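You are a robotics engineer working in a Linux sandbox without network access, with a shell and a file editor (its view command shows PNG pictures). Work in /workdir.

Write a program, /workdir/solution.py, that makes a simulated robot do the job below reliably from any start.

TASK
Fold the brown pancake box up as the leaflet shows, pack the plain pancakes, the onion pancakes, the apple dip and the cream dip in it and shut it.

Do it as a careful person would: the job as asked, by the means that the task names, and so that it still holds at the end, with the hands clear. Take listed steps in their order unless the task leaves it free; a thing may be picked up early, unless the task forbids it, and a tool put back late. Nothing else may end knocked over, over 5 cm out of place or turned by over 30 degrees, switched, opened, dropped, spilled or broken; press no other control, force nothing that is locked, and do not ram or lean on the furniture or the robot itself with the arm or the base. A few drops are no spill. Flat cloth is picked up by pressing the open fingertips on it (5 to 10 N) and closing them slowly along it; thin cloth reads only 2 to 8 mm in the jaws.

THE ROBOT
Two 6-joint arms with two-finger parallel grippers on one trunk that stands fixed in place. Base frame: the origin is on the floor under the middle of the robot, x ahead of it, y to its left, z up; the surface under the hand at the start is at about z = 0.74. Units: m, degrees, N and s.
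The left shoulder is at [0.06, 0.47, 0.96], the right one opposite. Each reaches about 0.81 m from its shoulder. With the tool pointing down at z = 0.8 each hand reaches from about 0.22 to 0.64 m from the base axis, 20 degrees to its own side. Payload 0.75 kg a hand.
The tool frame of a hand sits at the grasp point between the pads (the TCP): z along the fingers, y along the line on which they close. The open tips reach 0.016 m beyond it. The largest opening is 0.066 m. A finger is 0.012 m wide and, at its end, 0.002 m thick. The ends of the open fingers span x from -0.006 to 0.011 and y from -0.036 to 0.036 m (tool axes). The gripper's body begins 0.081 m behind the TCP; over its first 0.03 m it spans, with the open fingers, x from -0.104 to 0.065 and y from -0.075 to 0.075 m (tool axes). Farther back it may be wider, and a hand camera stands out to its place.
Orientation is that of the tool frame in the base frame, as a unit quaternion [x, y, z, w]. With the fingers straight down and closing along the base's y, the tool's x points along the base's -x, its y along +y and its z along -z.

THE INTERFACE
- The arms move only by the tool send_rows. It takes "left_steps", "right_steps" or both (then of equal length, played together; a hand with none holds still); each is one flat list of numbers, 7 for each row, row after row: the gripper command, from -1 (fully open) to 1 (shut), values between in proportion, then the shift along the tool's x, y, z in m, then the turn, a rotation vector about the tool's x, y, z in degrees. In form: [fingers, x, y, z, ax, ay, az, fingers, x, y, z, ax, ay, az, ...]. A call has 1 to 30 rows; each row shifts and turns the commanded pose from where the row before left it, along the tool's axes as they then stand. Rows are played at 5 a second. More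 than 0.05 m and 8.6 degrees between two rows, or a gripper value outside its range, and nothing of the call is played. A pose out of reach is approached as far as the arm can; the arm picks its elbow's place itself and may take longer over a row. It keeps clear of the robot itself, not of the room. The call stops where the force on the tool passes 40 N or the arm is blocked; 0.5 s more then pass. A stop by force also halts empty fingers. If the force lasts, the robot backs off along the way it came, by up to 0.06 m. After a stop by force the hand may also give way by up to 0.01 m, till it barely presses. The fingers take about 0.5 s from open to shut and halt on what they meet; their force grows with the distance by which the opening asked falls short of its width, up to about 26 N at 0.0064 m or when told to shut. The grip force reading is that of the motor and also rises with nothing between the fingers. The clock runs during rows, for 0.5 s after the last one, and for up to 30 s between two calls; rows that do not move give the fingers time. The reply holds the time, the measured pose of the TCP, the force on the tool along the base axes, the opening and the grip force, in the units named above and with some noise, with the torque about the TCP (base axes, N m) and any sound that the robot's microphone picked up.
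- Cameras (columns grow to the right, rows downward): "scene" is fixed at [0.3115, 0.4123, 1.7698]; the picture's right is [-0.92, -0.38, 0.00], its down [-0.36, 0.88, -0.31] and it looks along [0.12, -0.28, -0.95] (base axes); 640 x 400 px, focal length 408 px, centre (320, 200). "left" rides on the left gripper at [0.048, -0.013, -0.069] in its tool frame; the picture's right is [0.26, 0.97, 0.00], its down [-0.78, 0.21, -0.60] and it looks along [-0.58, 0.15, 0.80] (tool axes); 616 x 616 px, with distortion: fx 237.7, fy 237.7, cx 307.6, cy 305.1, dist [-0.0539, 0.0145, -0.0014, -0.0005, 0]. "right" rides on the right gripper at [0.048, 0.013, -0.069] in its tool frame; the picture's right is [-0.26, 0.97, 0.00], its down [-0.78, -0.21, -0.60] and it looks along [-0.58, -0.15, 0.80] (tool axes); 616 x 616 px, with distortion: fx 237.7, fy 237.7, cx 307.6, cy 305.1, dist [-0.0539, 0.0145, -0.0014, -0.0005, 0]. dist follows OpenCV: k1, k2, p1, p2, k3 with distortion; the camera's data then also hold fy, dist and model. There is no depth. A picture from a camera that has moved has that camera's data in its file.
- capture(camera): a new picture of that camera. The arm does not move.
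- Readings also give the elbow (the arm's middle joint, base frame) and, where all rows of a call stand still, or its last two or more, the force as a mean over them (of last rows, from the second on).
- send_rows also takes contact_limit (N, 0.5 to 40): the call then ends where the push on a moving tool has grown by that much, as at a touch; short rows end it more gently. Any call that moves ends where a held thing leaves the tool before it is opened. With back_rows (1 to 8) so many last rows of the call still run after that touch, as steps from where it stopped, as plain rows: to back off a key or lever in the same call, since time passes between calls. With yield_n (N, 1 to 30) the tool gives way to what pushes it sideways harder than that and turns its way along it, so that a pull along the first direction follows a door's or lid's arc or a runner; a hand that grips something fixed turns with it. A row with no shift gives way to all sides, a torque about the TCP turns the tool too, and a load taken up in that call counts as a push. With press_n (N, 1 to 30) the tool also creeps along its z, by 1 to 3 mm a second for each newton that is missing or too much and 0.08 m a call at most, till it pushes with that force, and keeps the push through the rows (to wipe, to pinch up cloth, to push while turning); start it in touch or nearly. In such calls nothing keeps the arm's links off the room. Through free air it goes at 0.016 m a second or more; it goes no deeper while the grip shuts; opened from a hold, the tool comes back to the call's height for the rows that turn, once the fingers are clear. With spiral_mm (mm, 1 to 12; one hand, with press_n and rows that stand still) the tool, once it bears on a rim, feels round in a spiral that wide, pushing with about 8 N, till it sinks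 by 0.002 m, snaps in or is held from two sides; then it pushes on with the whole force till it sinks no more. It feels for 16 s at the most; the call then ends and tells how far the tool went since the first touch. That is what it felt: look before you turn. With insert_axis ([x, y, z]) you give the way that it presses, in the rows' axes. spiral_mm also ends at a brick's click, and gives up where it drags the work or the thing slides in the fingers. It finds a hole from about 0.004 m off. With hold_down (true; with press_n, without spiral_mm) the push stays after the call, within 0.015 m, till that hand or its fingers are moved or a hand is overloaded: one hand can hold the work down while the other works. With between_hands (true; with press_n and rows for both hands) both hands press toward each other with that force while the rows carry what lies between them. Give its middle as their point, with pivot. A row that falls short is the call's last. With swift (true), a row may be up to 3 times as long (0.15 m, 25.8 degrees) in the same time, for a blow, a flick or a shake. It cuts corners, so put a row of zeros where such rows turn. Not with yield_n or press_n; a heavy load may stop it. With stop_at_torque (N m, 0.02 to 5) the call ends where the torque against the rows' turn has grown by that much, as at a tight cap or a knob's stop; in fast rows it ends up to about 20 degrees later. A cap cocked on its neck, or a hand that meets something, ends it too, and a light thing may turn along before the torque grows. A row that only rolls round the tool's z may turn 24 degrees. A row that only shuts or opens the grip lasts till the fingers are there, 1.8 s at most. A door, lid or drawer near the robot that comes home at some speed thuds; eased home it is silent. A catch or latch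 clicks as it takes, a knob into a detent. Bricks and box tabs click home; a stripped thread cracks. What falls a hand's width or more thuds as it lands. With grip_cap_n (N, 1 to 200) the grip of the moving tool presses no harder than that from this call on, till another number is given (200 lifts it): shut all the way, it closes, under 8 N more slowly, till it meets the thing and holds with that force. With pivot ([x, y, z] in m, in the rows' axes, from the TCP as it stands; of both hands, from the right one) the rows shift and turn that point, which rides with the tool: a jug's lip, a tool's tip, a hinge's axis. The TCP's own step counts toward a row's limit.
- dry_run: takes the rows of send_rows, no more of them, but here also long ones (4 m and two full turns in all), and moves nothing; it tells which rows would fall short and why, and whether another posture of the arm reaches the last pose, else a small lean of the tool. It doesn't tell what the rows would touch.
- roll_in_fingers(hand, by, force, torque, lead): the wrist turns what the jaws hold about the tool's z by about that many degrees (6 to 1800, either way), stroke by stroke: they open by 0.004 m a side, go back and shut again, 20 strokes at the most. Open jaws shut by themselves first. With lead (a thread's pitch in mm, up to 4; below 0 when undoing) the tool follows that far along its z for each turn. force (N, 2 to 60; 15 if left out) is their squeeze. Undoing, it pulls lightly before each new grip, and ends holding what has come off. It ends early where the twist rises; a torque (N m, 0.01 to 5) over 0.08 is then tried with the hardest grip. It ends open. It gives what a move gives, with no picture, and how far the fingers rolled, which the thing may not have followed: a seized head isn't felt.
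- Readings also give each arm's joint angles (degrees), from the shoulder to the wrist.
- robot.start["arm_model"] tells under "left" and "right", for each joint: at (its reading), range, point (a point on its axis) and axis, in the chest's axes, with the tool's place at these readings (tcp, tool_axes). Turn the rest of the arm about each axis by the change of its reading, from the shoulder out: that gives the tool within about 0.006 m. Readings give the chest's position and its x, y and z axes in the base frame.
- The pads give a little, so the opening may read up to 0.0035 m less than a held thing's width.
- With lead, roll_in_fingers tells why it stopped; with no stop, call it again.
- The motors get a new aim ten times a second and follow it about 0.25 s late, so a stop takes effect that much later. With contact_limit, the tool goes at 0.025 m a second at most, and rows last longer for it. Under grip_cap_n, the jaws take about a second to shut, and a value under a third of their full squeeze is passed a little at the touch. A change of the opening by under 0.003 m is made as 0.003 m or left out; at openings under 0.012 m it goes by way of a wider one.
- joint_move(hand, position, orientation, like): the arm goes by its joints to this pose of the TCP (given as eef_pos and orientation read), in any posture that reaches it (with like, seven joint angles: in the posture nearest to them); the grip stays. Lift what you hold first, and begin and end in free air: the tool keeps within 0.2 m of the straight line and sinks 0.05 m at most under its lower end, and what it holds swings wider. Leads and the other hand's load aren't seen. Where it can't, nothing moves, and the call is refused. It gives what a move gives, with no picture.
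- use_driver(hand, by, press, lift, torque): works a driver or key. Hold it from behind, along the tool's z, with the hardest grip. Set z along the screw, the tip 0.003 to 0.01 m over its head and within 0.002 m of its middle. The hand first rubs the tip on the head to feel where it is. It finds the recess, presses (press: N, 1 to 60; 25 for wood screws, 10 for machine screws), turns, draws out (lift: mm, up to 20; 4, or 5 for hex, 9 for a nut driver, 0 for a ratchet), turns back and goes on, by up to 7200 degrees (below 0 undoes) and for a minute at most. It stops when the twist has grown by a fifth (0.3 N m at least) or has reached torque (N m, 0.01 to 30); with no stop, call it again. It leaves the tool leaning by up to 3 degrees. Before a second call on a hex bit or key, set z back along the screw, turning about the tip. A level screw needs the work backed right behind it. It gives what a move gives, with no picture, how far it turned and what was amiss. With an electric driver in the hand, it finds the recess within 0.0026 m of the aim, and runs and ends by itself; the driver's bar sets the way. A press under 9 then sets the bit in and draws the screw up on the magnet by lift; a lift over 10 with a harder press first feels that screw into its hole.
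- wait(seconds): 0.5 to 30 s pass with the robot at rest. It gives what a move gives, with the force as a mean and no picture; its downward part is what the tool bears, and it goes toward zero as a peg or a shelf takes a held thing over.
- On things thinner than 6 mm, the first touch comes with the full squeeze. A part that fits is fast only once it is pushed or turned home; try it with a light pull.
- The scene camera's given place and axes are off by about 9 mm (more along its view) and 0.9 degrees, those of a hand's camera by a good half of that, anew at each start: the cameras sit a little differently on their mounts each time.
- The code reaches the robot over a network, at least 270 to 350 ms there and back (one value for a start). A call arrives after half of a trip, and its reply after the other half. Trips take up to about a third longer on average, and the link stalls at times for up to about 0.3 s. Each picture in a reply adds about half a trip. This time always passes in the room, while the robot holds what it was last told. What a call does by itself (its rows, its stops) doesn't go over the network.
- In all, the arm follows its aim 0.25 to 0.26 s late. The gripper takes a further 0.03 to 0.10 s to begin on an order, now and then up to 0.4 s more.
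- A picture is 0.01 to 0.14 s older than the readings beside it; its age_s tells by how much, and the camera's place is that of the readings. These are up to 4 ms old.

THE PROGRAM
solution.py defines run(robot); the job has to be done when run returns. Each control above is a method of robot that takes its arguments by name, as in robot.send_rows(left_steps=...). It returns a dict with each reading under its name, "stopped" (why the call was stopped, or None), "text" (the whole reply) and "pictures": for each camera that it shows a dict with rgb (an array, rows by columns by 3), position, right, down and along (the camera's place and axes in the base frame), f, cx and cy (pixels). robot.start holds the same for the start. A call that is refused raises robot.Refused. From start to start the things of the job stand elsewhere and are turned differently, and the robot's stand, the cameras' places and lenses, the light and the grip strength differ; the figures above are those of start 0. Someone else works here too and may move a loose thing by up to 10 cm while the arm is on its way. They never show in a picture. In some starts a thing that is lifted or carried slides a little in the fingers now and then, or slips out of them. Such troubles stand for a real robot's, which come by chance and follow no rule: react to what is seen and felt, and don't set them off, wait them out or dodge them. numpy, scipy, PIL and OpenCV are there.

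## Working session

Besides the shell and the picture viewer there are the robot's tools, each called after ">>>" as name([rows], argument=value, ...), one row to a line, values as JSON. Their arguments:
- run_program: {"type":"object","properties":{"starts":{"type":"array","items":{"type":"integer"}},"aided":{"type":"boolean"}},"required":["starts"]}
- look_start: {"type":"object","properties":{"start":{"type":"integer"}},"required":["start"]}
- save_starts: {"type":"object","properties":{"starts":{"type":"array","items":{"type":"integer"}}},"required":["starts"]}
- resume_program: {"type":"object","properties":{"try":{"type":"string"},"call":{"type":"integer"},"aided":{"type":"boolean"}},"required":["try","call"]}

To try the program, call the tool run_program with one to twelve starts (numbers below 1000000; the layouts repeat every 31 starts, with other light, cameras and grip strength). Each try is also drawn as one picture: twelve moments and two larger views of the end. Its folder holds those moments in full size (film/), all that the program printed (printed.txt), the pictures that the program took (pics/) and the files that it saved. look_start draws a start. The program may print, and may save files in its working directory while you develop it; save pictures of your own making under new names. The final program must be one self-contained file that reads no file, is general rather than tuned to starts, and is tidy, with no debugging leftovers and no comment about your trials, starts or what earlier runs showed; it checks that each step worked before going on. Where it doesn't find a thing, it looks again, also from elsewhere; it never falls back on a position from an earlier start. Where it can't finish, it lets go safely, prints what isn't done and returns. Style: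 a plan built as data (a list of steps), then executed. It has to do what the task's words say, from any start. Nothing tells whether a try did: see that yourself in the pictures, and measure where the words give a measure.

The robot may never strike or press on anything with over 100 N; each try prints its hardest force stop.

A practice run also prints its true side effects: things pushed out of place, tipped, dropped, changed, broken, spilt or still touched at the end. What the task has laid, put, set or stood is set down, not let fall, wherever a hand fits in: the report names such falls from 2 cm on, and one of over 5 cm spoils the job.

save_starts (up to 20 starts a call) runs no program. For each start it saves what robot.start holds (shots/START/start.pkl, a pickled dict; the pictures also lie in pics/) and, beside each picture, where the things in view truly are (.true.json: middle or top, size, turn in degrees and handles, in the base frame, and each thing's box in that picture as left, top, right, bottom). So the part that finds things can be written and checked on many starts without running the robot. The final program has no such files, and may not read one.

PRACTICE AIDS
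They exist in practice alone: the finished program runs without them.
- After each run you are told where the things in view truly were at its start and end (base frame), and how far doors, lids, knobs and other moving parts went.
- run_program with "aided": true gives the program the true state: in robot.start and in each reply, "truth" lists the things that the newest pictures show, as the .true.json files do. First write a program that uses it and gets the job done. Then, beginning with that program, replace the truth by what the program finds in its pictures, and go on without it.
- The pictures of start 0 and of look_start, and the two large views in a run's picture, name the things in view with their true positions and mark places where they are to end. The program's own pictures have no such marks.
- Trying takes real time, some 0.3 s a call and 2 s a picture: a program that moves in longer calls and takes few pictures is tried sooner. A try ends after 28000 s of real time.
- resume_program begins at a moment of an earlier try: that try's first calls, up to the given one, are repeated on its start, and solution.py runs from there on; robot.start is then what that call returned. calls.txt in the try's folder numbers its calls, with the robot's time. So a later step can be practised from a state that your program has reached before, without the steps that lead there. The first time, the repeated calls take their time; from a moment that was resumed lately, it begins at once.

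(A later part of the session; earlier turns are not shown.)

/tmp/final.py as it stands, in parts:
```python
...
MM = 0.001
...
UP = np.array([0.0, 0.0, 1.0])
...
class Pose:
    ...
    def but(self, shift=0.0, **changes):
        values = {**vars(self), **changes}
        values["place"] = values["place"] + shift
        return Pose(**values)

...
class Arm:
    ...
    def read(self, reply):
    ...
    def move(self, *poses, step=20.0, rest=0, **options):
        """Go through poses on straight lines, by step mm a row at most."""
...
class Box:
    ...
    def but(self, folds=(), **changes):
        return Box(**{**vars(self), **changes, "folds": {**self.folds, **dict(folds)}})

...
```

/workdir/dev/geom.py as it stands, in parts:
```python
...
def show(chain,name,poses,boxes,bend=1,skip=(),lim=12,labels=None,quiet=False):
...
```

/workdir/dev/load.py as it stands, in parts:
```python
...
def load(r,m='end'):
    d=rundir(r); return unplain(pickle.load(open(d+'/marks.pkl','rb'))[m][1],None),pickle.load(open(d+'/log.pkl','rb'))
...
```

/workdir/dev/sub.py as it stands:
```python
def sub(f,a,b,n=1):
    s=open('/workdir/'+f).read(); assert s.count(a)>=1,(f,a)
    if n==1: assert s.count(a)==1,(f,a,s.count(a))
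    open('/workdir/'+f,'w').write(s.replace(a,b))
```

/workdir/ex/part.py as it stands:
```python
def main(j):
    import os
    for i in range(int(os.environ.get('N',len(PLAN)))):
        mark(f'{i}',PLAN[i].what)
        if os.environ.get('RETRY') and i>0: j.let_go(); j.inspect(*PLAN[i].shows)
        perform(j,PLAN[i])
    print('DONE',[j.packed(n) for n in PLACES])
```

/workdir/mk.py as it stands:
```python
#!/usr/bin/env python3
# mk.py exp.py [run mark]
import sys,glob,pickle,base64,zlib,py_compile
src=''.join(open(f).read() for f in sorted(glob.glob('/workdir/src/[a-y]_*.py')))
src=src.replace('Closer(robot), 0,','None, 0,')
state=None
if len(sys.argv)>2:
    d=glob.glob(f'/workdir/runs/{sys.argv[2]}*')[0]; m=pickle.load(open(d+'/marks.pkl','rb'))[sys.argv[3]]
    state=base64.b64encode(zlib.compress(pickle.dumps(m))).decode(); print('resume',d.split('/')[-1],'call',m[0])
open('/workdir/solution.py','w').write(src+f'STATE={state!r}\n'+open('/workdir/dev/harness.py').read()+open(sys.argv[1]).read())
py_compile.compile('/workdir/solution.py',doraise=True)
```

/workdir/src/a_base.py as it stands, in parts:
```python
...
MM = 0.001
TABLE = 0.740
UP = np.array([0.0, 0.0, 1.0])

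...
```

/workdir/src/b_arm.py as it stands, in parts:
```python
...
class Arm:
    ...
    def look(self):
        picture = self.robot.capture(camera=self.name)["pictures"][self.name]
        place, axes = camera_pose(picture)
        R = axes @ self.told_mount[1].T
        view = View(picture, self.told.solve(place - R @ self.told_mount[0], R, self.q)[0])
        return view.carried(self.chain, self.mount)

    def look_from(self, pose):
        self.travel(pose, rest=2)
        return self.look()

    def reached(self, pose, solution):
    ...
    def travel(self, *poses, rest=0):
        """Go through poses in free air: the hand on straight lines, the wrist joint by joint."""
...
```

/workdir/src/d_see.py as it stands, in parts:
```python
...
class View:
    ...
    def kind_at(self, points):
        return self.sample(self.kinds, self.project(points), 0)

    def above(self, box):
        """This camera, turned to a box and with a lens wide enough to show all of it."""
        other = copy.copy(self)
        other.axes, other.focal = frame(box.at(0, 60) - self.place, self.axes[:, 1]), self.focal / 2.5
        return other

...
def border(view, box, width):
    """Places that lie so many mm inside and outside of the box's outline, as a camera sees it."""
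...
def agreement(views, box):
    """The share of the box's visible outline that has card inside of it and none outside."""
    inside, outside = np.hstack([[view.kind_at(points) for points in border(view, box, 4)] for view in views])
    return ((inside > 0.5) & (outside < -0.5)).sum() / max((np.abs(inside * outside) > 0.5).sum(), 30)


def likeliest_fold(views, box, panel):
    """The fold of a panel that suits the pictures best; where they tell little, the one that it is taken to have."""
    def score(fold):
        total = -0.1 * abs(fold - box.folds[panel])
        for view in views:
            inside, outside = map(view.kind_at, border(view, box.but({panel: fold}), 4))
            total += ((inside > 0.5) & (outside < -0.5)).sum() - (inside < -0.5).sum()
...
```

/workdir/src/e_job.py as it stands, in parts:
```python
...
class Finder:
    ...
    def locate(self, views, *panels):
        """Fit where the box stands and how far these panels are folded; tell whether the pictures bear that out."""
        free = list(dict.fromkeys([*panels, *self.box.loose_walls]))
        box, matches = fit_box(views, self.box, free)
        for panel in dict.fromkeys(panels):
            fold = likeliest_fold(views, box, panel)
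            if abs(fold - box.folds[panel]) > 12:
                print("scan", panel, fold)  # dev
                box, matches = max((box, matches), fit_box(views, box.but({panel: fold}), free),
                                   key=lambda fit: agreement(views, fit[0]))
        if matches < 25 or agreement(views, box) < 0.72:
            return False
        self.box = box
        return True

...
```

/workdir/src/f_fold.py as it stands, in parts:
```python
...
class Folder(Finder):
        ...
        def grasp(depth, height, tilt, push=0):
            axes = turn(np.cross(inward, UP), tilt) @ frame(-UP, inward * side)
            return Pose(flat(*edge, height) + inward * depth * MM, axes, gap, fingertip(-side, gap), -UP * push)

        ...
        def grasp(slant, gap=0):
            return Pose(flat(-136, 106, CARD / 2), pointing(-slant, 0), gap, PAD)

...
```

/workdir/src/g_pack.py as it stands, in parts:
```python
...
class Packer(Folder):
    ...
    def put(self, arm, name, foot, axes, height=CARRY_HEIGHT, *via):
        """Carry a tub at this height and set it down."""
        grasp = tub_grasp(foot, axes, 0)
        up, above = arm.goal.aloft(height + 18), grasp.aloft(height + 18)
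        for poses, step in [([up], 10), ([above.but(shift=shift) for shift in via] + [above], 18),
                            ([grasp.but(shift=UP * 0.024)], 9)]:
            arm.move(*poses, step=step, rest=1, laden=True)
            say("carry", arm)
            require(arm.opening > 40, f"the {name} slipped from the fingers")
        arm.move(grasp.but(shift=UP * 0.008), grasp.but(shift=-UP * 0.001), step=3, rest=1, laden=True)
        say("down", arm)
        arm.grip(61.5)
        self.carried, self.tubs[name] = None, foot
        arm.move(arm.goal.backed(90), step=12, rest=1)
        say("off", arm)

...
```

View /tmp/a.png

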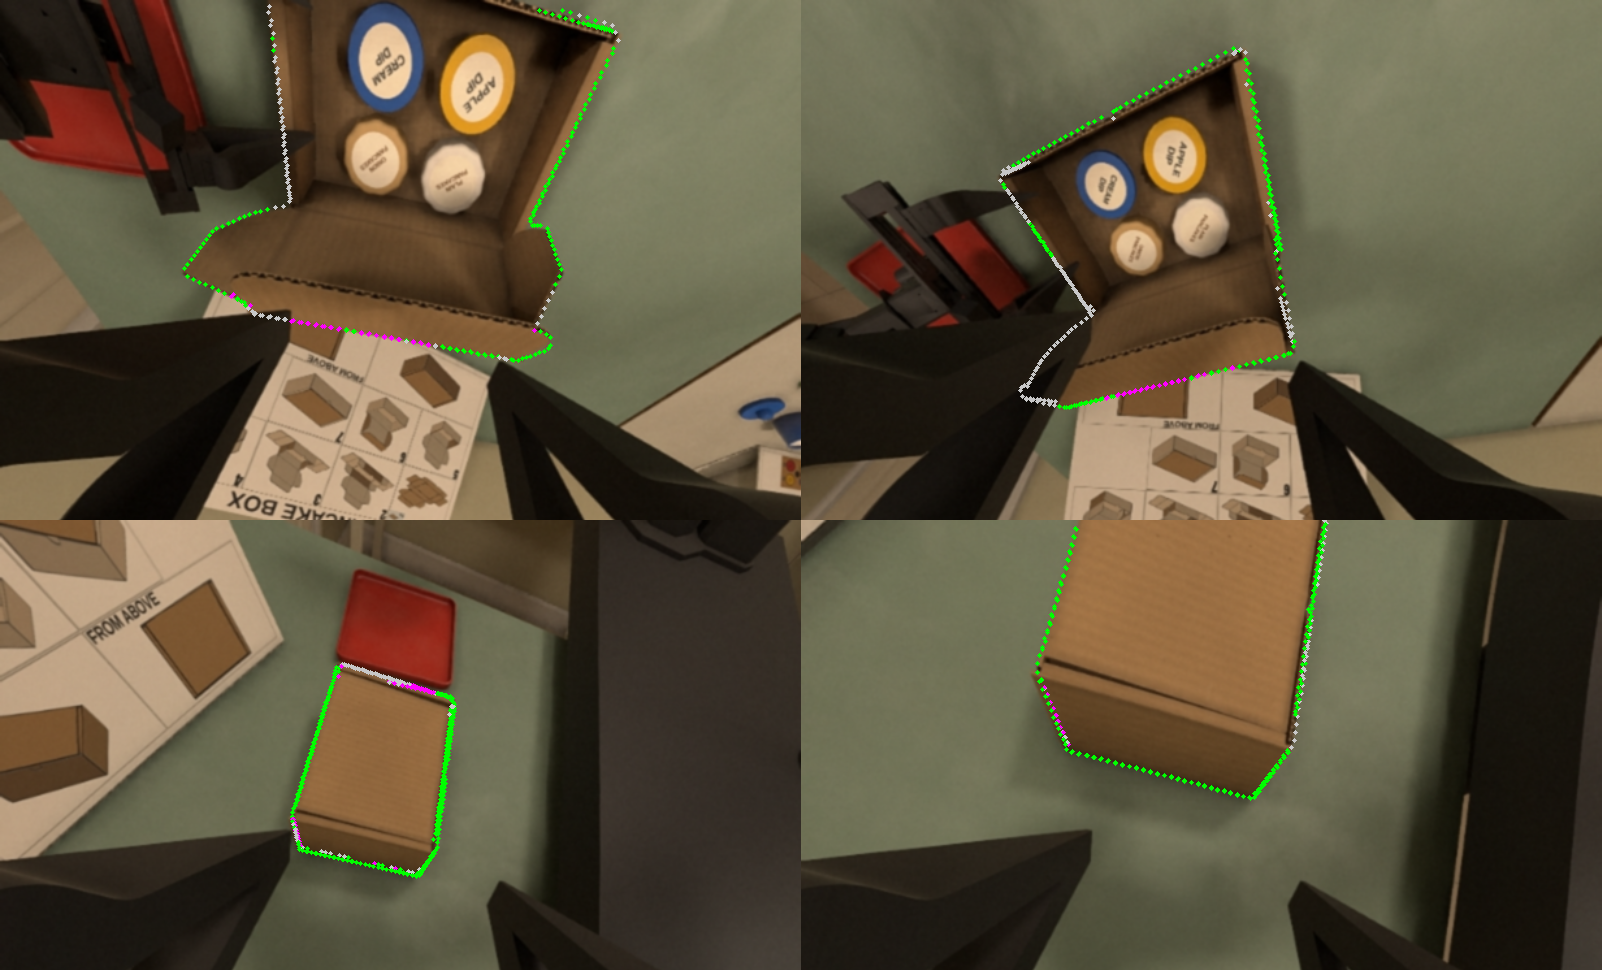

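```bash
cd /workdir && python3 - <<'E'
exec(open('/workdir/dev/sub.py').read())
sub('src/d_see.py','''    def above(self, box):''','''    def afar(self, points):
        """Whether the back of the table, where the leaflet stands, lies behind these points."""
        x, _, z = (points - self.place).T
        return x * (self.place[2] - TABLE) > z * (self.place[0] - TABLE_BACK)

    def above(self, box):''')
sub('src/d_see.py','''    """The share of the box's visible outline that has card inside of it and none outside."""
    inside, outside = np.hstack([[view.kind_at(points) for points in border(view, box, 4)] for view in views])
    return ((inside > 0.5) & (outside < -0.5)).sum() / max((np.abs(inside * outside) > 0.5).sum(), 30)
''','''    """The share of the box's visible outline that has card inside of it and none outside.
    The leaflet may look like card, so that nothing counts against a box where it may show."""
    agreeing = telling = 0
    for view in views:
        within, without = border(view, box, 4)
        inside, outside = view.kind_at(within), view.kind_at(without)
        outside[view.afar(without) & (outside > 0)] = 0
        agreeing += ((inside > 0.5) & (outside < -0.5)).sum()
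        telling += (np.abs(inside * outside) > 0.5).sum()
    return agreeing / max(telling, 30)
''')
sub('src/a_base.py','TABLE = 0.740\n','TABLE, TABLE_BACK = 0.740, 0.61\n')
sub('src/e_job.py','matches < 25 or','matches < 15 or')
E
python3 dev/ov.py 072_start22 34 550 552; for r in 071_start52 072_start22; do grep "looked\|^== " runs/$r/printed.txt | cut -c1-110; done; grep -c joint_move runs/072_start22/calls.txt runs/071_start52/calls.txt; grep joint_move runs/072_start22/calls.txt; cat dev/harness.py
```

```text
550 1.0
552 1.0
== 0 find the flat box #0 t=0 
== 1 lift the left back ear #34 t=86 
#49 looked l(-218,-108,223) e(-0.8,-0.3,2.9) F(-1,0,5) op65.9 | 
== 2 raise the back wall #49 t=121 
#72 looked l(-200,-24,121) e(0.4,-0.1,0.5) F(-0,1,3) op65.7 | 
== 3 lift the left inner wall #72 t=178 
#85 looked l(-199,-20,121) e(-1.4,-0.7,0.8) F(3,-7,2) op65.9 | 
== 4 lift the front wall #85 t=214 
#98 looked l(-200,-19,120) e(-0.9,0.1,-0.4) F(2,-5,2) op65.9 | 
== 5 raise the front wall #98 t=254 
#110 looked l(-202,-24,122) e(-2.0,0.2,1.5) F(3,-6,2) op65.9 | 
== 6 crease the front wall #110 t=295 
#127 looked l(-202,-19,121) e(-1.8,1.2,1.4) F(3,-7,2) op65.9 | 
== 7 crease the back wall #127 t=341 
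#142 looked l(-200,-12,122) e(-0.6,1.1,2.3) F(4,-7,2) op65.7 | 
#156 looked l(-200,-13,120) e(-0.6,0.6,0.4) F(3,-7,2) op65.9 | 
== 8 swing in the left back ear #156 t=421 
== 9 swing in the left front ear #163 t=451 
#174 looked l(-202,-20,119) e(-2.0,0.8,-0.9) F(2,-7,1) op65.9 | 
== 10 square the left back ear #174 t=483 
== 11 square the left front ear #181 t=506 
== 12 stand the long walls upright for the left end #187 t=518 
#205 looked l(-202,-18,120) e(-1.4,2.2,-0.3) F(2,-5,2) op65.7 | 
== 13 raise the left outer wall #205 t=562 
== 14 roll the left inner wall down #215 t=596 
== 15 press the left tabs home #229 t=628 
== 16 turn the box round #238 t=646 
#246 looked l(-197,-24,120) e(0.7,0.3,0.3) F(2,-4,3) op65.9 | 
#261 looked l(-202,-17,120) e(1.1,-0.8,0.1) F(1,-1,3) op65.9 | 
== 17 lift the right inner wall #261 t=706 
#277 looked l(-197,-20,120) e(0.7,0.0,-0.4) F(-0,-1,4) op65.7 | 
== 18 swing in the right back ear #277 t=751 
== 19 swing in the right front ear #284 t=780 
#295 looked l(-200,-21,120) e(-0.5,-1.1,0.1) F(-0,-0,4) op65.9 | 
== 20 square the right back ear #295 t=812 
== 21 square the right front ear #301 t=829 
== 22 stand the long walls upright for the right end #307 t=840 
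== 23 raise the right outer wall #307 t=840 
== 24 roll the right inner wall down #317 t=870 
== 25 press the right tabs home #331 t=903 
== 26 turn the box back #339 t=920 
#347 looked l(-201,-20,120) e(-1.2,-0.7,0.4) F(-1,-1,3) op65.5 | 
#362 looked l(-202,-20,120) e(-0.7,0.3,-0.1) F(0,1,3) op65.9 | 
== 27 pack the plain pancakes #362 t=979 
#381 looked l(-200,-20,121) e(-0.4,-0.4,1.0) F(0,1,3) op65.9 | 
== 28 pack the onion pancakes #397 t=1066 
#415 looked l(-200,-19,120) e(0.4,1.1,-0.4) F(1,0,3) op65.7 | 
== 29 pack the apple dip #431 t=1154 
#449 looked l(-201,-19,119) e(-0.7,0.7,-1.4) F(0,1,4) op65.7 | 
== 30 pack the cream dip #465 t=1244 
#487 looked l(-200,-19,119) e(-0.2,1.0,-1.3) F(1,-1,3) op65.7 | 
== 31 see that all four tubs are in the box #503 t=1339 
== 32 bend the lid's end flap #503 t=1339 
#508 looked l(-201,-19,121) e(-1.1,0.2,0.6) F(1,1,3) op65.7 | 
#525 looked l(-363,-102,222) e(-0.0,-0.1,2.0) F(0,-0,4) op65.9 | 
== 33 bend the lid's left wing #525 t=1396 
#541 looked l(-361,-101,222) e(1.5,0.4,1.8) F(1,1,4) op65.9 | 
== 34 bend the lid's right wing #541 t=1443 
#566 looked l(-363,-101,222) e(-0.2,0.1,1.6) F(0,1,4) op65.9 | 
== 35 lower the lid #566 t=1516 
#581 looked l(-200,-18,118) e(-0.3,-0.4,-1.9) F(-0,1,5) op65.7 | 
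== 36 shut the lid #581 t=1566 
#606 looked l(-200,-21,119) e(0.1,0.3,-0.6) F(-0,1,4) op65.9 | 
== 37 take the hands away #606 t=1624 
== end  #608 t=1631 
== 0 find the flat box #0 t=0 
== 1 lift the left back ear #34 t=81 
#49 looked l(-303,44,223) e(-0.5,0.9,3.1) F(0,0,4) op66.0 | 
== 2 raise the back wall #49 t=116 
#69 looked l(-203,-22,120) e(0.5,-0.8,-0.1) F(1,-1,2) op66.0 | 
== 3 lift the left inner wall #69 t=167 
#82 looked l(-196,-19,119) e(1.5,-0.0,-1.0) F(2,-3,2) op66.0 | 
== 4 lift the front wall #82 t=201 
#95 looked l(-198,-19,120) e(1.4,-0.4,0.3) F(-0,1,3) op66.0 | 
== 5 raise the front wall #95 t=240 
#107 looked l(-199,-28,120) e(0.4,1.3,-0.4) F(2,-1,3) op66.0 | 
== 6 crease the front wall #107 t=279 
#124 looked l(-201,-18,121) e(-0.9,2.5,0.9) F(1,-1,3) op66.0 | 
== 7 crease the back wall #124 t=324 
#139 looked l(-198,-13,120) e(0.8,0.4,0.1) F(4,-7,1) op66.0 | 
#153 looked l(-198,-14,122) e(2.0,0.7,2.2) F(2,-3,2) op66.0 | 
== 8 swing in the left back ear #153 t=401 
== 9 swing in the left front ear #160 t=429 
#171 looked l(-198,-19,120) e(2.0,1.5,0.1) F(2,-2,2) op66.0 | 
== 10 square the left back ear #171 t=461 
== 11 square the left front ear #178 t=482 
== 12 stand the long walls upright for the left end #184 t=492 
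#202 looked l(-199,-22,120) e(1.2,-1.3,0.1) F(1,-2,2) op66.0 | 
== 13 raise the left outer wall #202 t=534 
== 14 roll the left inner wall down #212 t=566 
== 15 press the left tabs home #226 t=598 
== 16 turn the box round #233 t=612 
#241 looked l(-200,-30,121) e(-0.8,0.6,1.4) F(1,0,2) op65.8 | 
#256 looked l(-199,-23,122) e(-0.3,-1.0,1.9) F(-1,0,3) op66.0 | 
== 17 lift the right inner wall #256 t=669 
#272 looked l(-197,-19,121) e(0.1,1.2,1.2) F(1,0,3) op66.0 | 
== 18 swing in the right back ear #272 t=712 
== 19 swing in the right front ear #279 t=740 
#290 looked l(-200,-21,122) e(0.2,-0.7,2.1) F(1,-0,3) op65.8 | 
== 20 square the right back ear #290 t=772 
== 21 square the right front ear #296 t=786 
== 22 stand the long walls upright for the right end #302 t=797 
== 23 raise the right outer wall #302 t=797 
== 24 roll the right inner wall down #312 t=826 
== 25 press the right tabs home #326 t=857 
== 26 turn the box back #334 t=873 
#342 looked l(-202,-24,119) e(-0.6,0.1,-0.8) F(0,1,3) op66.0 | 
#357 looked l(-203,-20,120) e(-1.0,0.3,0.1) F(1,1,3) op66.0 | 
== 27 pack the plain pancakes #357 t=930 
#376 looked l(-199,-21,121) e(0.5,-0.6,1.2) F(1,1,3) op66.0 | 
== 28 pack the onion pancakes #392 t=1007 
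#410 looked l(-201,-21,123) e(-0.4,-1.4,2.8) F(1,0,4) op65.6 | 
== 29 pack the apple dip #426 t=1091 
#444 looked l(-199,-20,122) e(0.6,0.4,2.2) F(2,0,4) op66.0 | 
== 30 pack the cream dip #460 t=1174 
#478 looked l(-200,-20,123) e(-0.0,-0.2,3.5) F(1,0,3) op66.0 | 
== 31 see that all four tubs are in the box #494 t=1257 
== 32 bend the lid's end flap #516 t=1296 
#520 looked l(-199,-19,123) e(0.8,0.7,2.9) F(0,2,3) op66.0 | 
#537 looked l(-364,-101,224) e(-0.9,-0.4,4.2) F(-1,-0,4) op65.8 | 
== 33 bend the lid's left wing #537 t=1345 
#553 looked l(-364,-98,224) e(-0.0,-0.2,4.4) F(0,0,4) op65.8 | 
== 34 bend the lid's right wing #553 t=1391 
#578 looked l(-364,-101,224) e(-0.4,-1.0,3.8) F(-1,-1,4) op65.8 | 
== 35 lower the lid #578 t=1461 
#593 looked l(-200,-20,122) e(1.1,-1.6,1.6) F(-1,2,2) op66.0 | 
== 36 shut the lid #593 t=1509 
#614 looked l(-202,-24,123) e(-2.2,-3.6,2.7) F(-2,2,4) op65.8 | 
== 37 take the hands away #614 t=1559 
== end  #616 t=1565 
runs/072_start22/calls.txt:6
runs/071_start52/calls.txt:8
2 3.4 s joint_move
21 51.5 s joint_move
227 598.9 s joint_move
236 617.3 s joint_move
327 858.1 s joint_move
337 878.3 s joint_move
# ======== dev harness
import pickle,base64,zlib,re as _re
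np.set_printoptions(precision=2,suppress=True,linewidth=220)
class Logged:
    def __init__(s,robot,base):
        s._r=robot; s.start=robot.start; s.Refused=robot.Refused; s.log=[('start',{},robot.start)]; s.n=base; s.T={}; s.seen=[]; s.clock=robot.start.get('clock',0); s.upd(robot.start)
    def upd(s,r):
        s.clock=r.get('clock',s.clock)
        if 'truth' in r: s.seen=[]
        for t in r.get('truth',[]): n=t['name'].replace('brown pancake box','').strip() or 'box'; s.T[n]=t; s.seen.append(n)
    def __getattr__(s,name):
        f=getattr(s._r,name)
        def call(**kw):
            r=f(**kw); s.n+=1; s.log.append((name,kw,r)); s.upd(r)
            if r.get('stopped'): print(f'#{s.n} STOP',r['stopped'][:200])
            for l in r.get('text','').splitlines():
                if _re.search('reach|sound|click|heard|thud',l) and name!='capture': print(f'#{s.n} NOTE',l[:200])
            return r
        return call
def plain(o):
    if isinstance(o,Logged): return '@robot'
    if type(o).__name__ in ('Arm','Chain','Pose','Box','Job','Finder','Folder','Packer','Closer','Tub'): return {'@':type(o).__name__,**{k:plain(v) for k,v in vars(o).items() if k not in ('partner','worker','carried','holder')}}
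    if isinstance(o,dict): return {k:plain(v) for k,v in o.items()}
    if isinstance(o,(list,tuple)): return type(o)(plain(v) for v in o)
    return None if type(o).__name__=='View' else o
def unplain(o,robot):
    if isinstance(o,str) and o=='@robot': return robot
    if isinstance(o,dict) and '@' in o:
        x=object.__new__(TOP() if o['@'] in ('Job','Finder','Folder','Packer','Closer') else globals()[o['@']]); vars(x).update({k:unplain(v,robot) for k,v in o.items() if k!='@'})
        if o['@']=='Box': vars(x).setdefault('mirror',1)
        if o['@']=='Arm': vars(x).setdefault('unsure',True); vars(x).setdefault('clicks',0)
        if isinstance(x,Finder):
            x.left.partner,x.right.partner=x.right,x.left; x.worker=x.left; x.carried=None
            for k,v in dict(calibrated=True,seen=False,held=None).items(): vars(x).setdefault(k,v)
            x.holder=x.right if x.held else None
        return x
    if isinstance(o,dict): return {k:unplain(v,robot) for k,v in o.items()}
    if isinstance(o,(list,tuple)): return type(o)(unplain(v,robot) for v in o)
    return o
MARKS={}; J=None; HIDE=[]
def TOP(): return Closer
def mark(name,what=''): MARKS[name]=(J.robot.n,plain(J)); print(f'== {name} {what} #{J.robot.n} t={J.robot.clock:.0f}',state())
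def true_box():
    b=J.robot.T['box']; return Box(*b['centre'][:2],b['yaw'],{n:tf(n) for n in PANELS})
def tf(n):
    n={'tuck':'tuck flap'}.get(n,n).replace('outer','outer wall').replace('inner','inner wall').replace('rim','wall top').replace('wing','lid wing')
    return J.robot.T.get(n,{}).get('now',0.0)
def state():
    r=J.robot
    if 'box' not in r.T or J.box is None: return ''
    W=''
    for w in ('back','front'):
        for n in (f'left {w} ear',f'right {w} ear'):
            if n in r.seen and f'{w} wall' not in r.seen:
                a=np.array(r.T[n]['axis'])@turn(UP,r.T['box']['yaw']); a=a*np.sign(a[2]+1e-9); W+=f"{w[0]}w~{np.degrees(np.arctan2(a[2],a[1]*(1 if w=='back' else -1))):.0f} "; break
    b=r.T['box']; d=(np.array([*b['centre'][:2],0])-J.box.at(0,0))@turn(UP,-82)/MM
    return f"d({d[0]:.0f},{d[1]:.0f},{(b['yaw']-J.box.yaw+180)%360-180:.0f}) "+(f"tilt{b['tilt']} " if b['tilt'] else '')+W+' '.join(f"{''.join(w[0] for w in n.split())}={r.T[n]['now']:.0f}" for n in sorted(r.seen) if abs(r.T[n].get('now',0))>1.5 and not any(w in n for w in HIDE))
def say(label,arm=None):
    a=arm or J.left; B=J.box.axes; f=lambda v,k=0: '('+','.join(f'{x:.{k}f}' for x in v)+')'
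    print(f"#{J.robot.n} {label} {a.name[0]}{f(J.box.local(a.point(a.goal.at)))} e{f(a.miss@B/MM,1)} F{f(a.force@B)} op{a.opening:.1f} |",state())
final_run=run
def resumed(job): return J,getattr(J,'next',0)
def run(robot):
    global J
    base,saved=pickle.loads(zlib.decompress(base64.b64decode(STATE))) if STATE else (0,None)
    robot=Logged(robot,base); J=unplain(saved,robot) if saved else TOP()(robot)
    try: main(J)
    except Trouble as e: print('TROUBLE',e)
    finally: mark('end'); pickle.dump(robot.log,open('log.pkl','wb')); pickle.dump(MARKS,open('marks.pkl','wb'))
```

```bash
cd /workdir && python3 - <<'E'
exec(open('/workdir/dev/sub.py').read())
sub('src/b_arm.py','''        self.travel(pose, rest=2)
        return self.look()''','''        self.travel(pose, rest=2)
        self.unsure |= np.linalg.norm(self.miss) > 3.8 * MM
        return self.look()''')
E
FAST=1 T=1 python3 dev/mock.py ex/part.py 9 | tail -1; ./mk.py ex/full.py
```

```text
DONE [np.True_, np.True_, np.True_, np.True_]
```

>>> run_program(starts=[25], aided=false)

```text
start 25: the program ran to its end; ended at 1667 s after 660 calls; force stops 0; side effects: none; picture: runs/073_start25/film.png
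truly, at the start (base frame, m): brown pancake box middle [0.314, 0.205, 0.741], turned -98.0 degrees; plain pancakes middle [0.465, -0.029, 0.757], turned -35.0 degrees; brown pancake box inside top [0.318, 0.205, 0.743], turned -98.0 degrees; onion pancakes middle [0.477, -0.155, 0.757], turned -35.0 degrees; apple dip middle [0.532, -0.076, 0.757], turned -35.0 degrees; cream dip middle [0.41, -0.107, 0.757], turned -35.0 degrees; brown pancake box right outer wall middle [0.295, 0.072, 0.741], turned to 0.0 degrees (shut 90.0, open 0.0); brown pancake box right back ear middle [0.394, 0.062, 0.741], turned to 0.0 degrees (shut 90.0, open 0.0); brown pancake box right wall top middle [0.29, 0.037, 0.741], turned to 0.0 degrees (shut 90.0, open 0.0); brown pancake box back wall middle [0.414, 0.191, 0.741], turned to -0.0 degrees (shut 90.0, open 0.0); brown pancake box right inner wall middle [0.285, 0.003, 0.741], turned to 0.0 degrees (shut 90.0, open 0.0); small red tray middle [0.471, -0.092, 0.746], turned -35.0 degrees; brown pancake box right front ear middle [0.197, 0.09, 0.741], turned to -0.0 degrees (shut 90.0, open 0.0); brown pancake box front wall middle [0.215, 0.219, 0.741], turned to 0.0 degrees (shut 90.0, open 0.0); brown pancake box right lid wing middle [0.497, 0.063, 0.741], turned to 0.0 degrees (shut 90.0, open 0.0); brown pancake box lid middle [0.511, 0.178, 0.741], turned to 0.0 degrees (shut 90.0, open 0.0)
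truly, at the end (base frame, m): brown pancake box left wall top middle [0.412, 0.3, 0.804], turned to 94.4 degrees (shut 90.0, open 0.0); brown pancake box left outer wall middle [0.412, 0.304, 0.773], turned to 89.6 degrees (shut 90.0, open 0.0); small red tray middle [0.471, -0.092, 0.746], turned -35.0 degrees; brown pancake box left lid wing middle [0.412, 0.293, 0.78], turned to 89.0 degrees (shut 90.0, open 0.0); brown pancake box left inner wall middle [0.413, 0.297, 0.773], turned to 85.0 degrees (shut 90.0, open 0.0); brown pancake box lid middle [0.418, 0.2, 0.803], turned to 90.0 degrees (shut 90.0, open 0.0); brown pancake box tuck flap middle [0.352, 0.197, 0.774], turned to 89.7 degrees (shut 90.0, open 0.0); brown pancake box front wall middle [0.349, 0.196, 0.773], turned to 89.2 degrees (shut 90.0, open 0.0); brown pancake box right wall top middle [0.424, 0.1, 0.804], turned to 94.8 degrees (shut 90.0, open 0.0); brown pancake box right outer wall middle [0.424, 0.097, 0.773], turned to 89.6 degrees (shut 90.0, open 0.0); brown pancake box right inner wall middle [0.424, 0.104, 0.773], turned to 84.6 degrees (shut 90.0, open 0.0); brown pancake box right lid wing middle [0.422, 0.109, 0.78], turned to 91.9 degrees (shut 90.0, open 0.0); brown pancake box back wall middle [0.486, 0.204, 0.773], turned to 91.1 degrees (shut 90.0, open 0.0)
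truly, parts that move: brown pancake box right outer wall turns from 90 (shut) to 0 (open) degrees: 0 at the start, -1.4 to 90.4 on the way, 89.6 at the end; brown pancake box right back ear turns from 90 (shut) to 0 (open) degrees: 0 at the start, -37.4 to 158.6 on the way, 89.6 at the end; brown pancake box right wall top turns from 90 (shut) to 0 (open) degrees: 0 at the start, -0.2 to 95.3 on the way, 94.8 at the end; brown pancake box back wall turns from 90 (shut) to 0 (open) degrees: -0 at the start, -0 to 153.8 on the way, 91.1 at the end; brown pancake box right inner wall turns from 90 (shut) to 0 (open) degrees: 0 at the start, 0 to 111.4 on the way, 84.6 at the end; brown pancake box right front ear turns from 90 (shut) to 0 (open) degrees: -0 at the start, -40 to 166.2 on the way, 89.6 at the end; brown pancake box front wall turns from 90 (shut) to 0 (open) degrees: 0 at the start, 0 to 152.1 on the way, 89.2 at the end; brown pancake box right lid wing turns from 90 (shut) to 0 (open) degrees: 0 at the start, 0 to 172 on the way, 91.9 at the end
,-0.5) F(-3,1,-8) op49.6 | 
#588 swung 130 l(-64,39,120) e(2.4,-0.1,1.4) F(-4,-4,-4) op49.6 | 
#589 swung 166 l(-53,67,119) e(-1.7,3.4,1.8) F(-2,-9,5) op49.3 | 
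#590 eased l(-102,27,117) e(0.5,-0.8,0.8) F(1,-7,4) op49.6 | 
  fit [-7.5 -2.5  2. ] 348 agree 0.99 left wing 88 lid -2
#597 looked l(-363,-97,225) e(0.4,1.2,4.6) F(-1,1,4) op65.7 | 
== 34' bend the lid's right wing #597 t=1491 
#603 hold l(85,-18,62) e(-0.6,-1.6,-1.5) F(-1,-3,27) op59.8 | 
#605 behind r(-130,89,114) e(0.4,-2.2,-1.3) F(-10,-12,4) op49.9 | 
#606 swung 15 r(-127,46,112) e(7.1,-8.6,-3.1) F(8,15,-8) op50.5 | 
#607 swung 30 r(-122,36,111) e(8.1,-9.3,-4.1) F(7,15,-10) op50.5 | 
#608 swung 50 r(-116,29,110) e(4.7,-6.4,-4.9) F(5,13,-10) op50.5 | 
#609 swung 90 r(-83,14,116) e(11.1,-14.6,-1.7) F(-12,-9,5) op49.9 | 
#610 swung 130 r(-67,42,119) e(-1.0,-0.2,-1.3) F(-14,-10,6) op49.9 | 
#611 swung 166 r(-59,74,117) e(-6.9,7.3,-1.1) F(-14,-13,8) op49.6 | 
#612 eased r(-103,31,118) e(-0.0,1.0,-0.4) F(12,13,-8) op49.9 | 
  fit [ 2.2  1.8 -0.6] 377 agree 0.99 right wing 94 lid -2
#622 looked l(-365,-102,226) e(-1.5,-0.4,6.2) F(-0,1,5) op65.7 | 
== 35' lower the lid #622 t=1562 
#625 hold r(97,-20,66) e(-3.1,-5.3,0.1) F(7,-9,30) op60.1 | 
#627 behind l(-17,93,177) e(3.0,0.2,4.6) F(1,3,4) op0.0 | 
#628 broken l(-18,32,170) e(2.1,-0.3,1.5) F(11,16,1) op0.0 | 
#629 lowered l(-18,-11,142) e(1.7,1.3,3.0) F(9,13,0) op0.0 | 
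#630 far l(-18,-31,112) e(2.1,0.3,2.2) F(1,2,6) op0.0 | 
#631 eased l(-20,13,162) e(0.4,-1.3,1.3) F(-8,-11,-2) op0.0 | 
  fit [-0.9  0.2  0.1] 289 agree 0.84 lid 38
#637 looked l(-201,-18,123) e(-1.6,0.3,3.4) F(-0,3,4) op66.0 | 
== 36' shut the lid #637 t=1609 
#641 astride l(-18,-4,133) e(2.5,-0.6,0.7) F(9,9,0) op55.2 | 
#642 astride l(-17,-10,127) e(2.9,-2.1,0.2) F(8,7,-1) op49.9 | 
#643 astride l(-17,-14,123) e(3.2,-3.6,-0.0) F(8,5,-1) op38.7 | 
#644 astride l(-16,-22,112) e(3.6,-4.1,0.3) F(1,-2,6) op38.7 | 
#645 astride l(-17,-27,100) e(3.5,-3.7,0.1) F(-7,-8,4) op36.9 | 
#646 astride l(-19,-28,90) e(0.9,-1.2,-0.5) F(-5,-4,2) op41.2 | 
#647 freed l(-22,-28,82) e(-2.0,0.5,-1.8) F(-7,-5,2) op66.0 | 
#648 down l(-21,-30,68) e(-0.9,0.0,-0.6) F(0,1,6) op65.7 | 
#649 pushed l(-21,-31,64) e(-1.4,-0.8,-4.1) F(1,3,6) op66.0 | 
#650 off l(-20,-37,117) e(-0.1,-2.4,-1.3) F(-0,0,-7) op65.7 | 
  fit [ 0.4  0.1 -0.1] 507 agree 0.97 lid 85
#658 looked l(-198,-20,123) e(1.8,0.6,2.5) F(-1,2,5) op65.7 | 
== 37' take the hands away #658 t=1660 
The box is folded, packed and shut.
== end  #660 t=1667
```

```bash
cd /workdir; grep -n "Could\|STOP\|NOTE\|fit\|in box\|^== .*'" runs/073_start25/printed.txt | cut -c1-170; grep -c joint_move runs/073_start25/calls.txt
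```

```text
8:  fit [-0.2  0.2 -0. ] 96 agree 0.99
13:  fit [ 2.4  0.3 -0. ] 446 agree 1.00 left back ear 24
26:  fit [-6.3 -5.2 -2.3] 224 agree 0.98 back wall 52
29:  fit [1.6 0.7 0.4] 46 agree 0.99 back wall 55
34:  fit [-1.7  2.2 -0.4] 217 agree 0.99 left inner 21 back wall 53
37:  fit [ 0.4 -0.8  0.6] 65 agree 0.99 back wall 57
42:  fit [-2.6  0.5 -0.6] 210 agree 1.00 front wall 21 back wall 53
48:  fit [ 9.8  0.3 -2.2] 182 agree 0.98 front wall 62 back wall 52
62:  fit [ 0.2 -0.2 -0. ] 195 agree 0.99 front wall 90 left front ear -19 back wall 52
73:  fit [-2.6  0.4  1.2] 177 agree 0.98 back wall 86 left back ear -12 front wall 91
83:  fit [-3.   0.1  1. ] 185 agree 1.00 back wall 91 left back ear -24 front wall 90
93:  fit [-1.8  0.4 -0.5] 192 agree 0.99 left back ear 90 left front ear 90 front wall 85 back wall 82
106:  fit [ 1.3 -0.   0.1] 186 agree 0.99 front wall 90 back wall 89
120:#224 STOP stopped in row 4 (left hand): the held thing left the tool; the commanded pose is now the measured one
123:#229 STOP stopped in row 7 (left hand): the held thing left the tool; the commanded pose is now the measured one
124:#231 NOTE heard: click, click
131:  fit [-0.   0.2 -0.5] 141 agree 0.85
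136:  fit [ 0.2  0.3 -0. ] 217 agree 0.97 left back ear -26 left front ear -19
140:  fit [-1.3  0.1 -0.4] 41 agree 1.00
145:  fit [1.4 2.8 0.4] 198 agree 0.97 left inner 23
155:  fit [-0.6 -0.5 -0.1] 179 agree 1.00 left back ear 89 left front ear 88
174:#325 STOP stopped in row 4 (left hand): the held thing left the tool; the commanded pose is now the measured one
177:#330 STOP stopped in row 4 (left hand): the held thing left the tool; the commanded pose is now the measured one
178:#332 STOP stopped in row 4 (left hand): the held thing left the tool; the commanded pose is now the measured one
179:#334 NOTE heard: click, click
186:  fit [-1.2 -2.2  1.2] 119 agree 0.99
191:  fit [-1.5 -0.8 -0.2] 132 agree 0.96
204:  fit [0.2 0.1 0. ] 129 agree 0.96
215:in box {'onion pancakes': array([359.37,  34.26]), 'apple dip': array([285.31,  95.36]), 'cream dip': array([308.05, -28.44]), 'plain pancakes': array([-35.83,  33.48
226:  fit [-0.2 -0.1  0. ] 135 agree 0.94
237:in box {'apple dip': array([285.23,  95.56]), 'cream dip': array([307.97, -28.24]), 'plain pancakes': array([-35.77,  34.48]), 'onion pancakes': array([33.21, 31.84])
248:  fit [-0.1  0.1 -0. ] 139 agree 0.93
259:in box {'cream dip': array([308.06, -27.86]), 'plain pancakes': array([-35.8 ,  34.45]), 'onion pancakes': array([33.25, 32.87]), 'apple dip': array([-34.92, -27.75])
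268:#480 STOP stopped in row 10 (right hand): the held thing left the tool; the commanded pose is now the measured one
269:Could not pack the cream dip: the right arm was held up: stopped in row 10 (right hand): the held thing left the tool; the commanded pose is now the measured one.
275:  fit [ 2.9 -2.8  0.3] 374 agree 0.98 left outer 88 lid 1
277:== 30' pack the cream dip #504 t=1274 
287:  fit [-0.6 -0.  -0.5] 99 agree 0.93
298:in box {'onion pancakes': array([33.16, 32.96]), 'apple dip': array([-35.84, -27.78]), 'cream dip': array([ 33.21, -29.17])}
299:== 31' see that all four tubs are in the box #537 t=1354 
306:== 32' bend the lid's end flap #560 t=1396 
307:  fit [0.4 0.1 0.1] 135 agree 0.95
314:  fit [ 3.2 -2.7  0.3] 401 agree 0.99 tuck 60 lid 1
316:== 33' bend the lid's left wing #581 t=1445 
325:  fit [-7.5 -2.5  2. ] 348 agree 0.99 left wing 88 lid -2
327:== 34' bend the lid's right wing #597 t=1491 
337:  fit [ 2.2  1.8 -0.6] 377 agree 0.99 right wing 94 lid -2
339:== 35' lower the lid #622 t=1562 
346:  fit [-0.9  0.2  0.1] 289 agree 0.84 lid 38
348:== 36' shut the lid #637 t=1609 
359:  fit [ 0.4  0.1 -0.1] 507 agree 0.97 lid 85
361:== 37' take the hands away #658 t=1660 
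11
```

View /workdir/runs/073_start25/film.png

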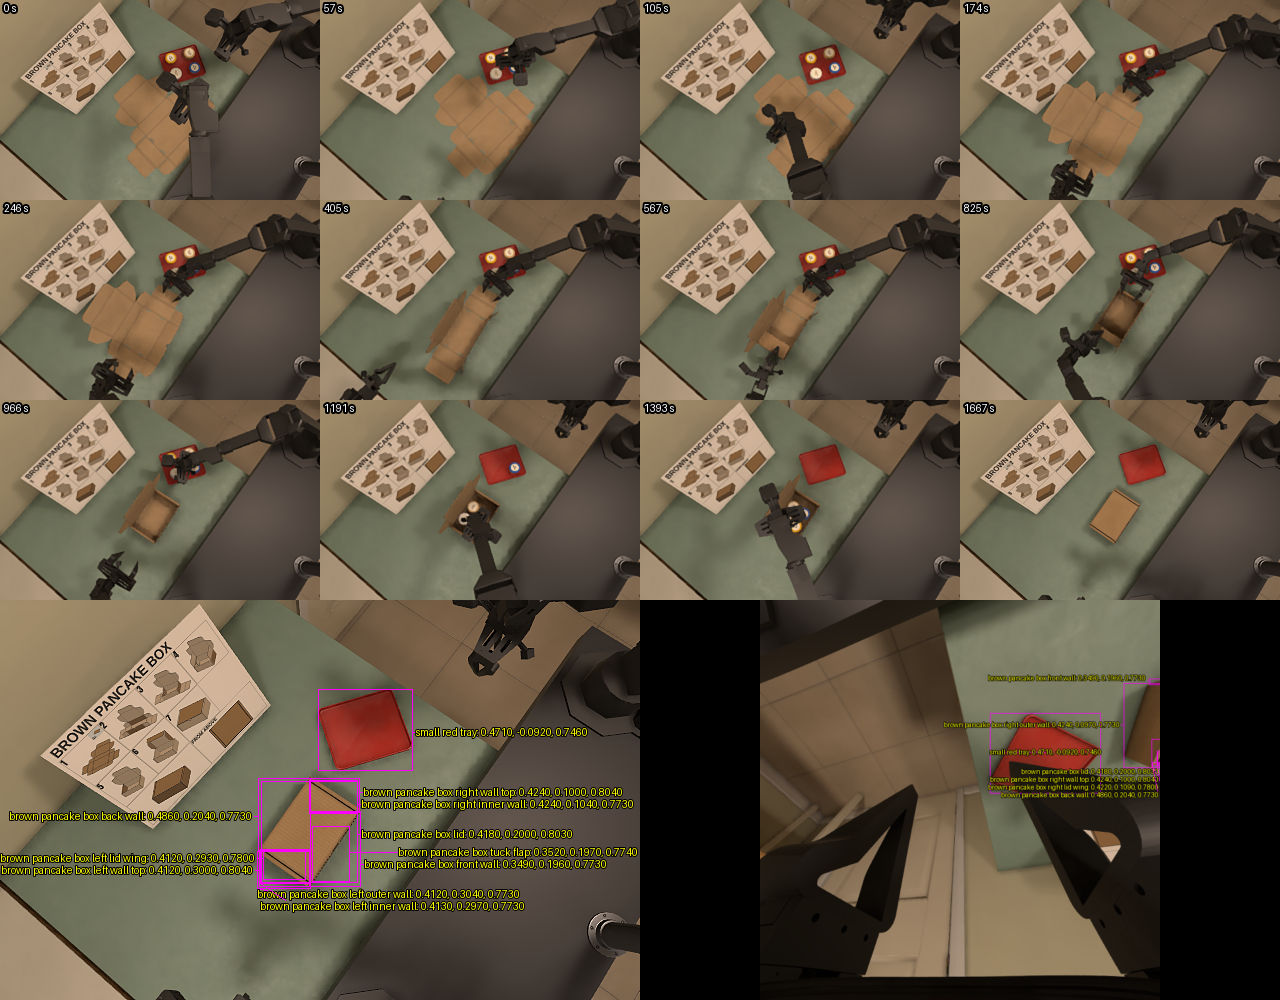

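```bash
cd /workdir && sed -n 258,306p runs/073_start25/printed.txt | cut -c1-230; sed -n 474,508p runs/073_start25/calls.txt | tr '\n' ';'; python3 - <<'E'
import pickle
log=pickle.load(open('/workdir/runs/073_start25/log.pkl','rb'))
for i in range(477,484):
    n,kw,r=log[i]; print(i,n,{k:(len(v)//7 if 'steps' in k else v) for k,v in kw.items()}, r.get('right_eef_pos'), r.get('right_opening'), r.get('right_grasp_force'), [l for l in r['text'].splitlines() if 'heard' in l or 'stopped' in l])
E
```

```text
#468 off l(-36,-30,108) e(-1.0,-0.9,-2.0) F(-1,-0,-8) op61.7 | 
in box {'cream dip': array([308.06, -27.86]), 'plain pancakes': array([-35.8 ,  34.45]), 'onion pancakes': array([33.25, 32.87]), 'apple dip': array([-34.92, -27.75])}
== 30 pack the cream dip #470 t=1201 
spot cream dip [ 0.41 -0.1   0.74] 1
spot cream dip [ 0.41 -0.1   0.74] 0
#475 around r(308,-29,23) e(0.9,-0.3,0.8) F(5,-7,3) op66.0 | 
#476 gripped r(308,-28,23) e(0.7,1.1,0.9) F(6,-7,2) op52.7 | 
#477 carry r(310,-29,59) e(3.3,-0.5,-0.9) F(-1,-0,-8) op52.7 | 
#478 carry r(76,-144,60) e(1.5,-2.2,-0.3) F(22,-10,1) op52.7 | 
#479 carry r(76,-144,42) e(0.7,-1.9,0.4) F(-1,-0,4) op52.7 | 
#480 STOP stopped in row 10 (right hand): the held thing left the tool; the commanded pose is now the measured one
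Could not pack the cream dip: the right arm was held up: stopped in row 10 (right hand): the held thing left the tool; the commanded pose is now the measured one.
#481 carry r(78,-144,89) e(1.6,-0.9,-7.0) F(-1,1,-8) op49.9 | 
#482 carry r(309,-29,92) e(1.7,-0.1,-3.8) F(-11,12,-4) op49.9 | 
#483 carry r(309,-29,45) e(1.5,0.3,-1.4) F(-1,3,4) op49.9 | 
#484 down r(308,-28,19) e(1.4,0.3,-1.6) F(-2,2,4) op49.9 | 
#486 off r(323,-44,106) e(1.6,1.0,-2.3) F(-8,10,-5) op61.7 | 
  fit [ 2.9 -2.8  0.3] 374 agree 0.98 left outer 88 lid 1
#504 looked l(-367,-97,223) e(-2.9,0.9,2.8) F(0,1,5) op65.7 | 
== 30' pack the cream dip #504 t=1274 
spot cream dip [ 0.42 -0.11  0.74] 2
spot cream dip [ 0.42 -0.11  0.74] 1
#509 around r(309,-30,22) e(1.6,-0.2,-0.3) F(7,-8,3) op65.7 | 
#510 gripped r(307,-29,22) e(-0.4,1.7,-0.2) F(3,-3,2) op51.2 | 
#511 carry r(309,-31,59) e(1.5,-1.1,-1.4) F(-0,-1,-8) op51.2 | 
#512 carry r(74,-143,59) e(-0.2,-0.7,-1.3) F(22,-10,1) op51.2 | 
#513 carry r(73,-143,43) e(-0.7,-0.3,0.7) F(2,0,4) op51.2 | 
#514 down r(73,-143,19) e(-0.4,-0.6,1.5) F(13,-6,7) op51.2 | 
#516 off r(93,-152,105) e(-1.1,-0.1,0.8) F(-21,11,-4) op62.0 | 
  fit [-0.6 -0.  -0.5] 99 agree 0.93
#521 looked l(-200,-22,122) e(-0.5,-0.5,2.0) F(0,2,4) op65.7 | 
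spot cream dip [0.29 0.12 0.74] 1
spot cream dip [0.29 0.12 0.74] 1
#528 around l(75,-139,20) e(1.3,2.2,2.2) F(3,3,4) op65.7 | 
#529 gripped l(74,-140,18) e(-0.1,1.2,0.0) F(-3,-2,5) op51.2 | 
#530 carry l(72,-142,95) e(-1.7,-1.0,-0.7) F(0,-0,-8) op51.2 | 
#531 carry l(33,-28,97) e(-1.9,1.0,0.9) F(-9,-9,0) op51.2 | 
#532 carry l(34,-27,46) e(-1.1,1.7,1.2) F(0,0,4) op51.2 | 
#533 down l(35,-27,22) e(-0.3,2.3,1.6) F(1,1,3) op51.2 | 
#535 off l(34,-28,111) e(-1.1,1.0,0.7) F(1,-0,-7) op61.4 | 
in box {'onion pancakes': array([33.16, 32.96]), 'apple dip': array([-35.84, -27.78]), 'cream dip': array([ 33.21, -29.17])}
== 31' see that all four tubs are in the box #537 t=1354 
tubs {'onion pancakes': array([0.46, 0.17, 0.74]), 'apple dip': array([0.39, 0.24, 0.74]), 'cream dip': array([0.4 , 0.17, 0.74])}
tubs {'onion pancakes': array([0.46, 0.17, 0.74]), 'apple dip': array([0.39, 0.24, 0.74]), 'cream dip': array([0.4 , 0.17, 0.74])}
tubs {'onion pancakes': array([0.46, 0.17, 0.74]), 'apple dip': array([0.39, 0.24, 0.74]), 'cream dip': array([0.4 , 0.17, 0.74])}
tubs {'onion pancakes': array([0.46, 0.17, 0.74]), 'apple dip': array([0.39, 0.24, 0.74]), 'cream dip': array([0.4 , 0.17, 0.74])}
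tubs {'onion pancakes': array([0.46, 0.17, 0.74]), 'apple dip': array([0.39, 0.24, 0.74]), 'cream dip': array([0.4 , 0.17, 0.74])}
tubs {'onion pancakes': array([0.46, 0.17, 0.74]), 'apple dip': array([0.39, 0.24, 0.74]), 'cream dip': array([0.4 , 0.17, 0.74]), 'plain pancakes': array([0.45, 0.24, 0.74])}
== 32' bend the lid's end flap #560 t=1396 
474 1206.9 s capture;475 1209.9 s send_rows;476 1212.7 s send_rows;477 1214.6 s send_rows;478 1218.6 s send_rows;479 1220.0 s send_rows;480 1223.4 s send_rows;481 1226.0 s send_rows;482 1230.1 s send_rows;483 1232.3 s send_rows;484 1235.2 s send_rows;485 1237.6 s send_rows;486 1240.3 s send_rows;487 1241.3 s send_rows;488 1242.7 s send_rows;489 1245.2 s send_rows;490 1246.2 s joint_move;491 1247.2 s send_rows;492 1253.4 s send_rows;493 1254.6 s send_rows;494 1255.6 s send_rows;495 1257.9 s send_rows;496 1260.3 s send_rows;497 1261.4 s joint_move;498 1263.6 s send_rows;499 1264.9 s send_rows;500 1268.1 s send_rows;501 1268.4 s capture;502 1270.8 s send_rows;503 1271.1 s capture;504 1274.2 s send_rows;505 1278.8 s send_rows;506 1279.1 s capture;507 1281.9 s send_rows;508 1282.2 s capture;477 send_rows {'right_steps': 5} [0.412, -0.1145, 0.8074] 0.0527 4.4 []
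478 send_rows {'right_steps': 16} [0.2833, 0.1109, 0.8076] 0.0527 4.5 []
479 send_rows {'right_steps': 3} [0.2837, 0.1116, 0.7903] 0.0527 4.9 []
480 send_rows {'right_steps': 10} [0.2843, 0.1095, 0.7611] 0.0499 4.6 ['stopped in row 10 (right hand): the held thing left the tool; the commanded pose is now the measured one']
481 send_rows {'right_steps': 9} [0.2831, 0.1082, 0.8306] 0.0499 3.7 []
482 send_rows {'right_steps': 16} [0.4121, -0.1125, 0.8405] 0.0499 4.1 []
483 send_rows {'right_steps': 7} [0.4128, -0.1128, 0.7929] 0.0499 4.2 []
```

```bash
cd /workdir && python3 - <<'E'
exec(open('/workdir/dev/sub.py').read())
sub('src/g_pack.py','([grasp.but(shift=UP * 0.024)], 9)]:','([grasp.but(shift=UP * 0.014)], 9)]:')
sub('src/g_pack.py','arm.move(grasp.but(shift=UP * 0.008), grasp.but(shift=-UP * 0.001), step=3, rest=1, laden=True)','arm.move(grasp.but(shift=-UP * 0.001), step=3, rest=1)')
E
FAST=1 T=1 python3 dev/mock.py ex/part.py 9 | tail -1; ./mk.py ex/full.py
```

```text
DONE [np.True_, np.True_, np.True_, np.True_]
```

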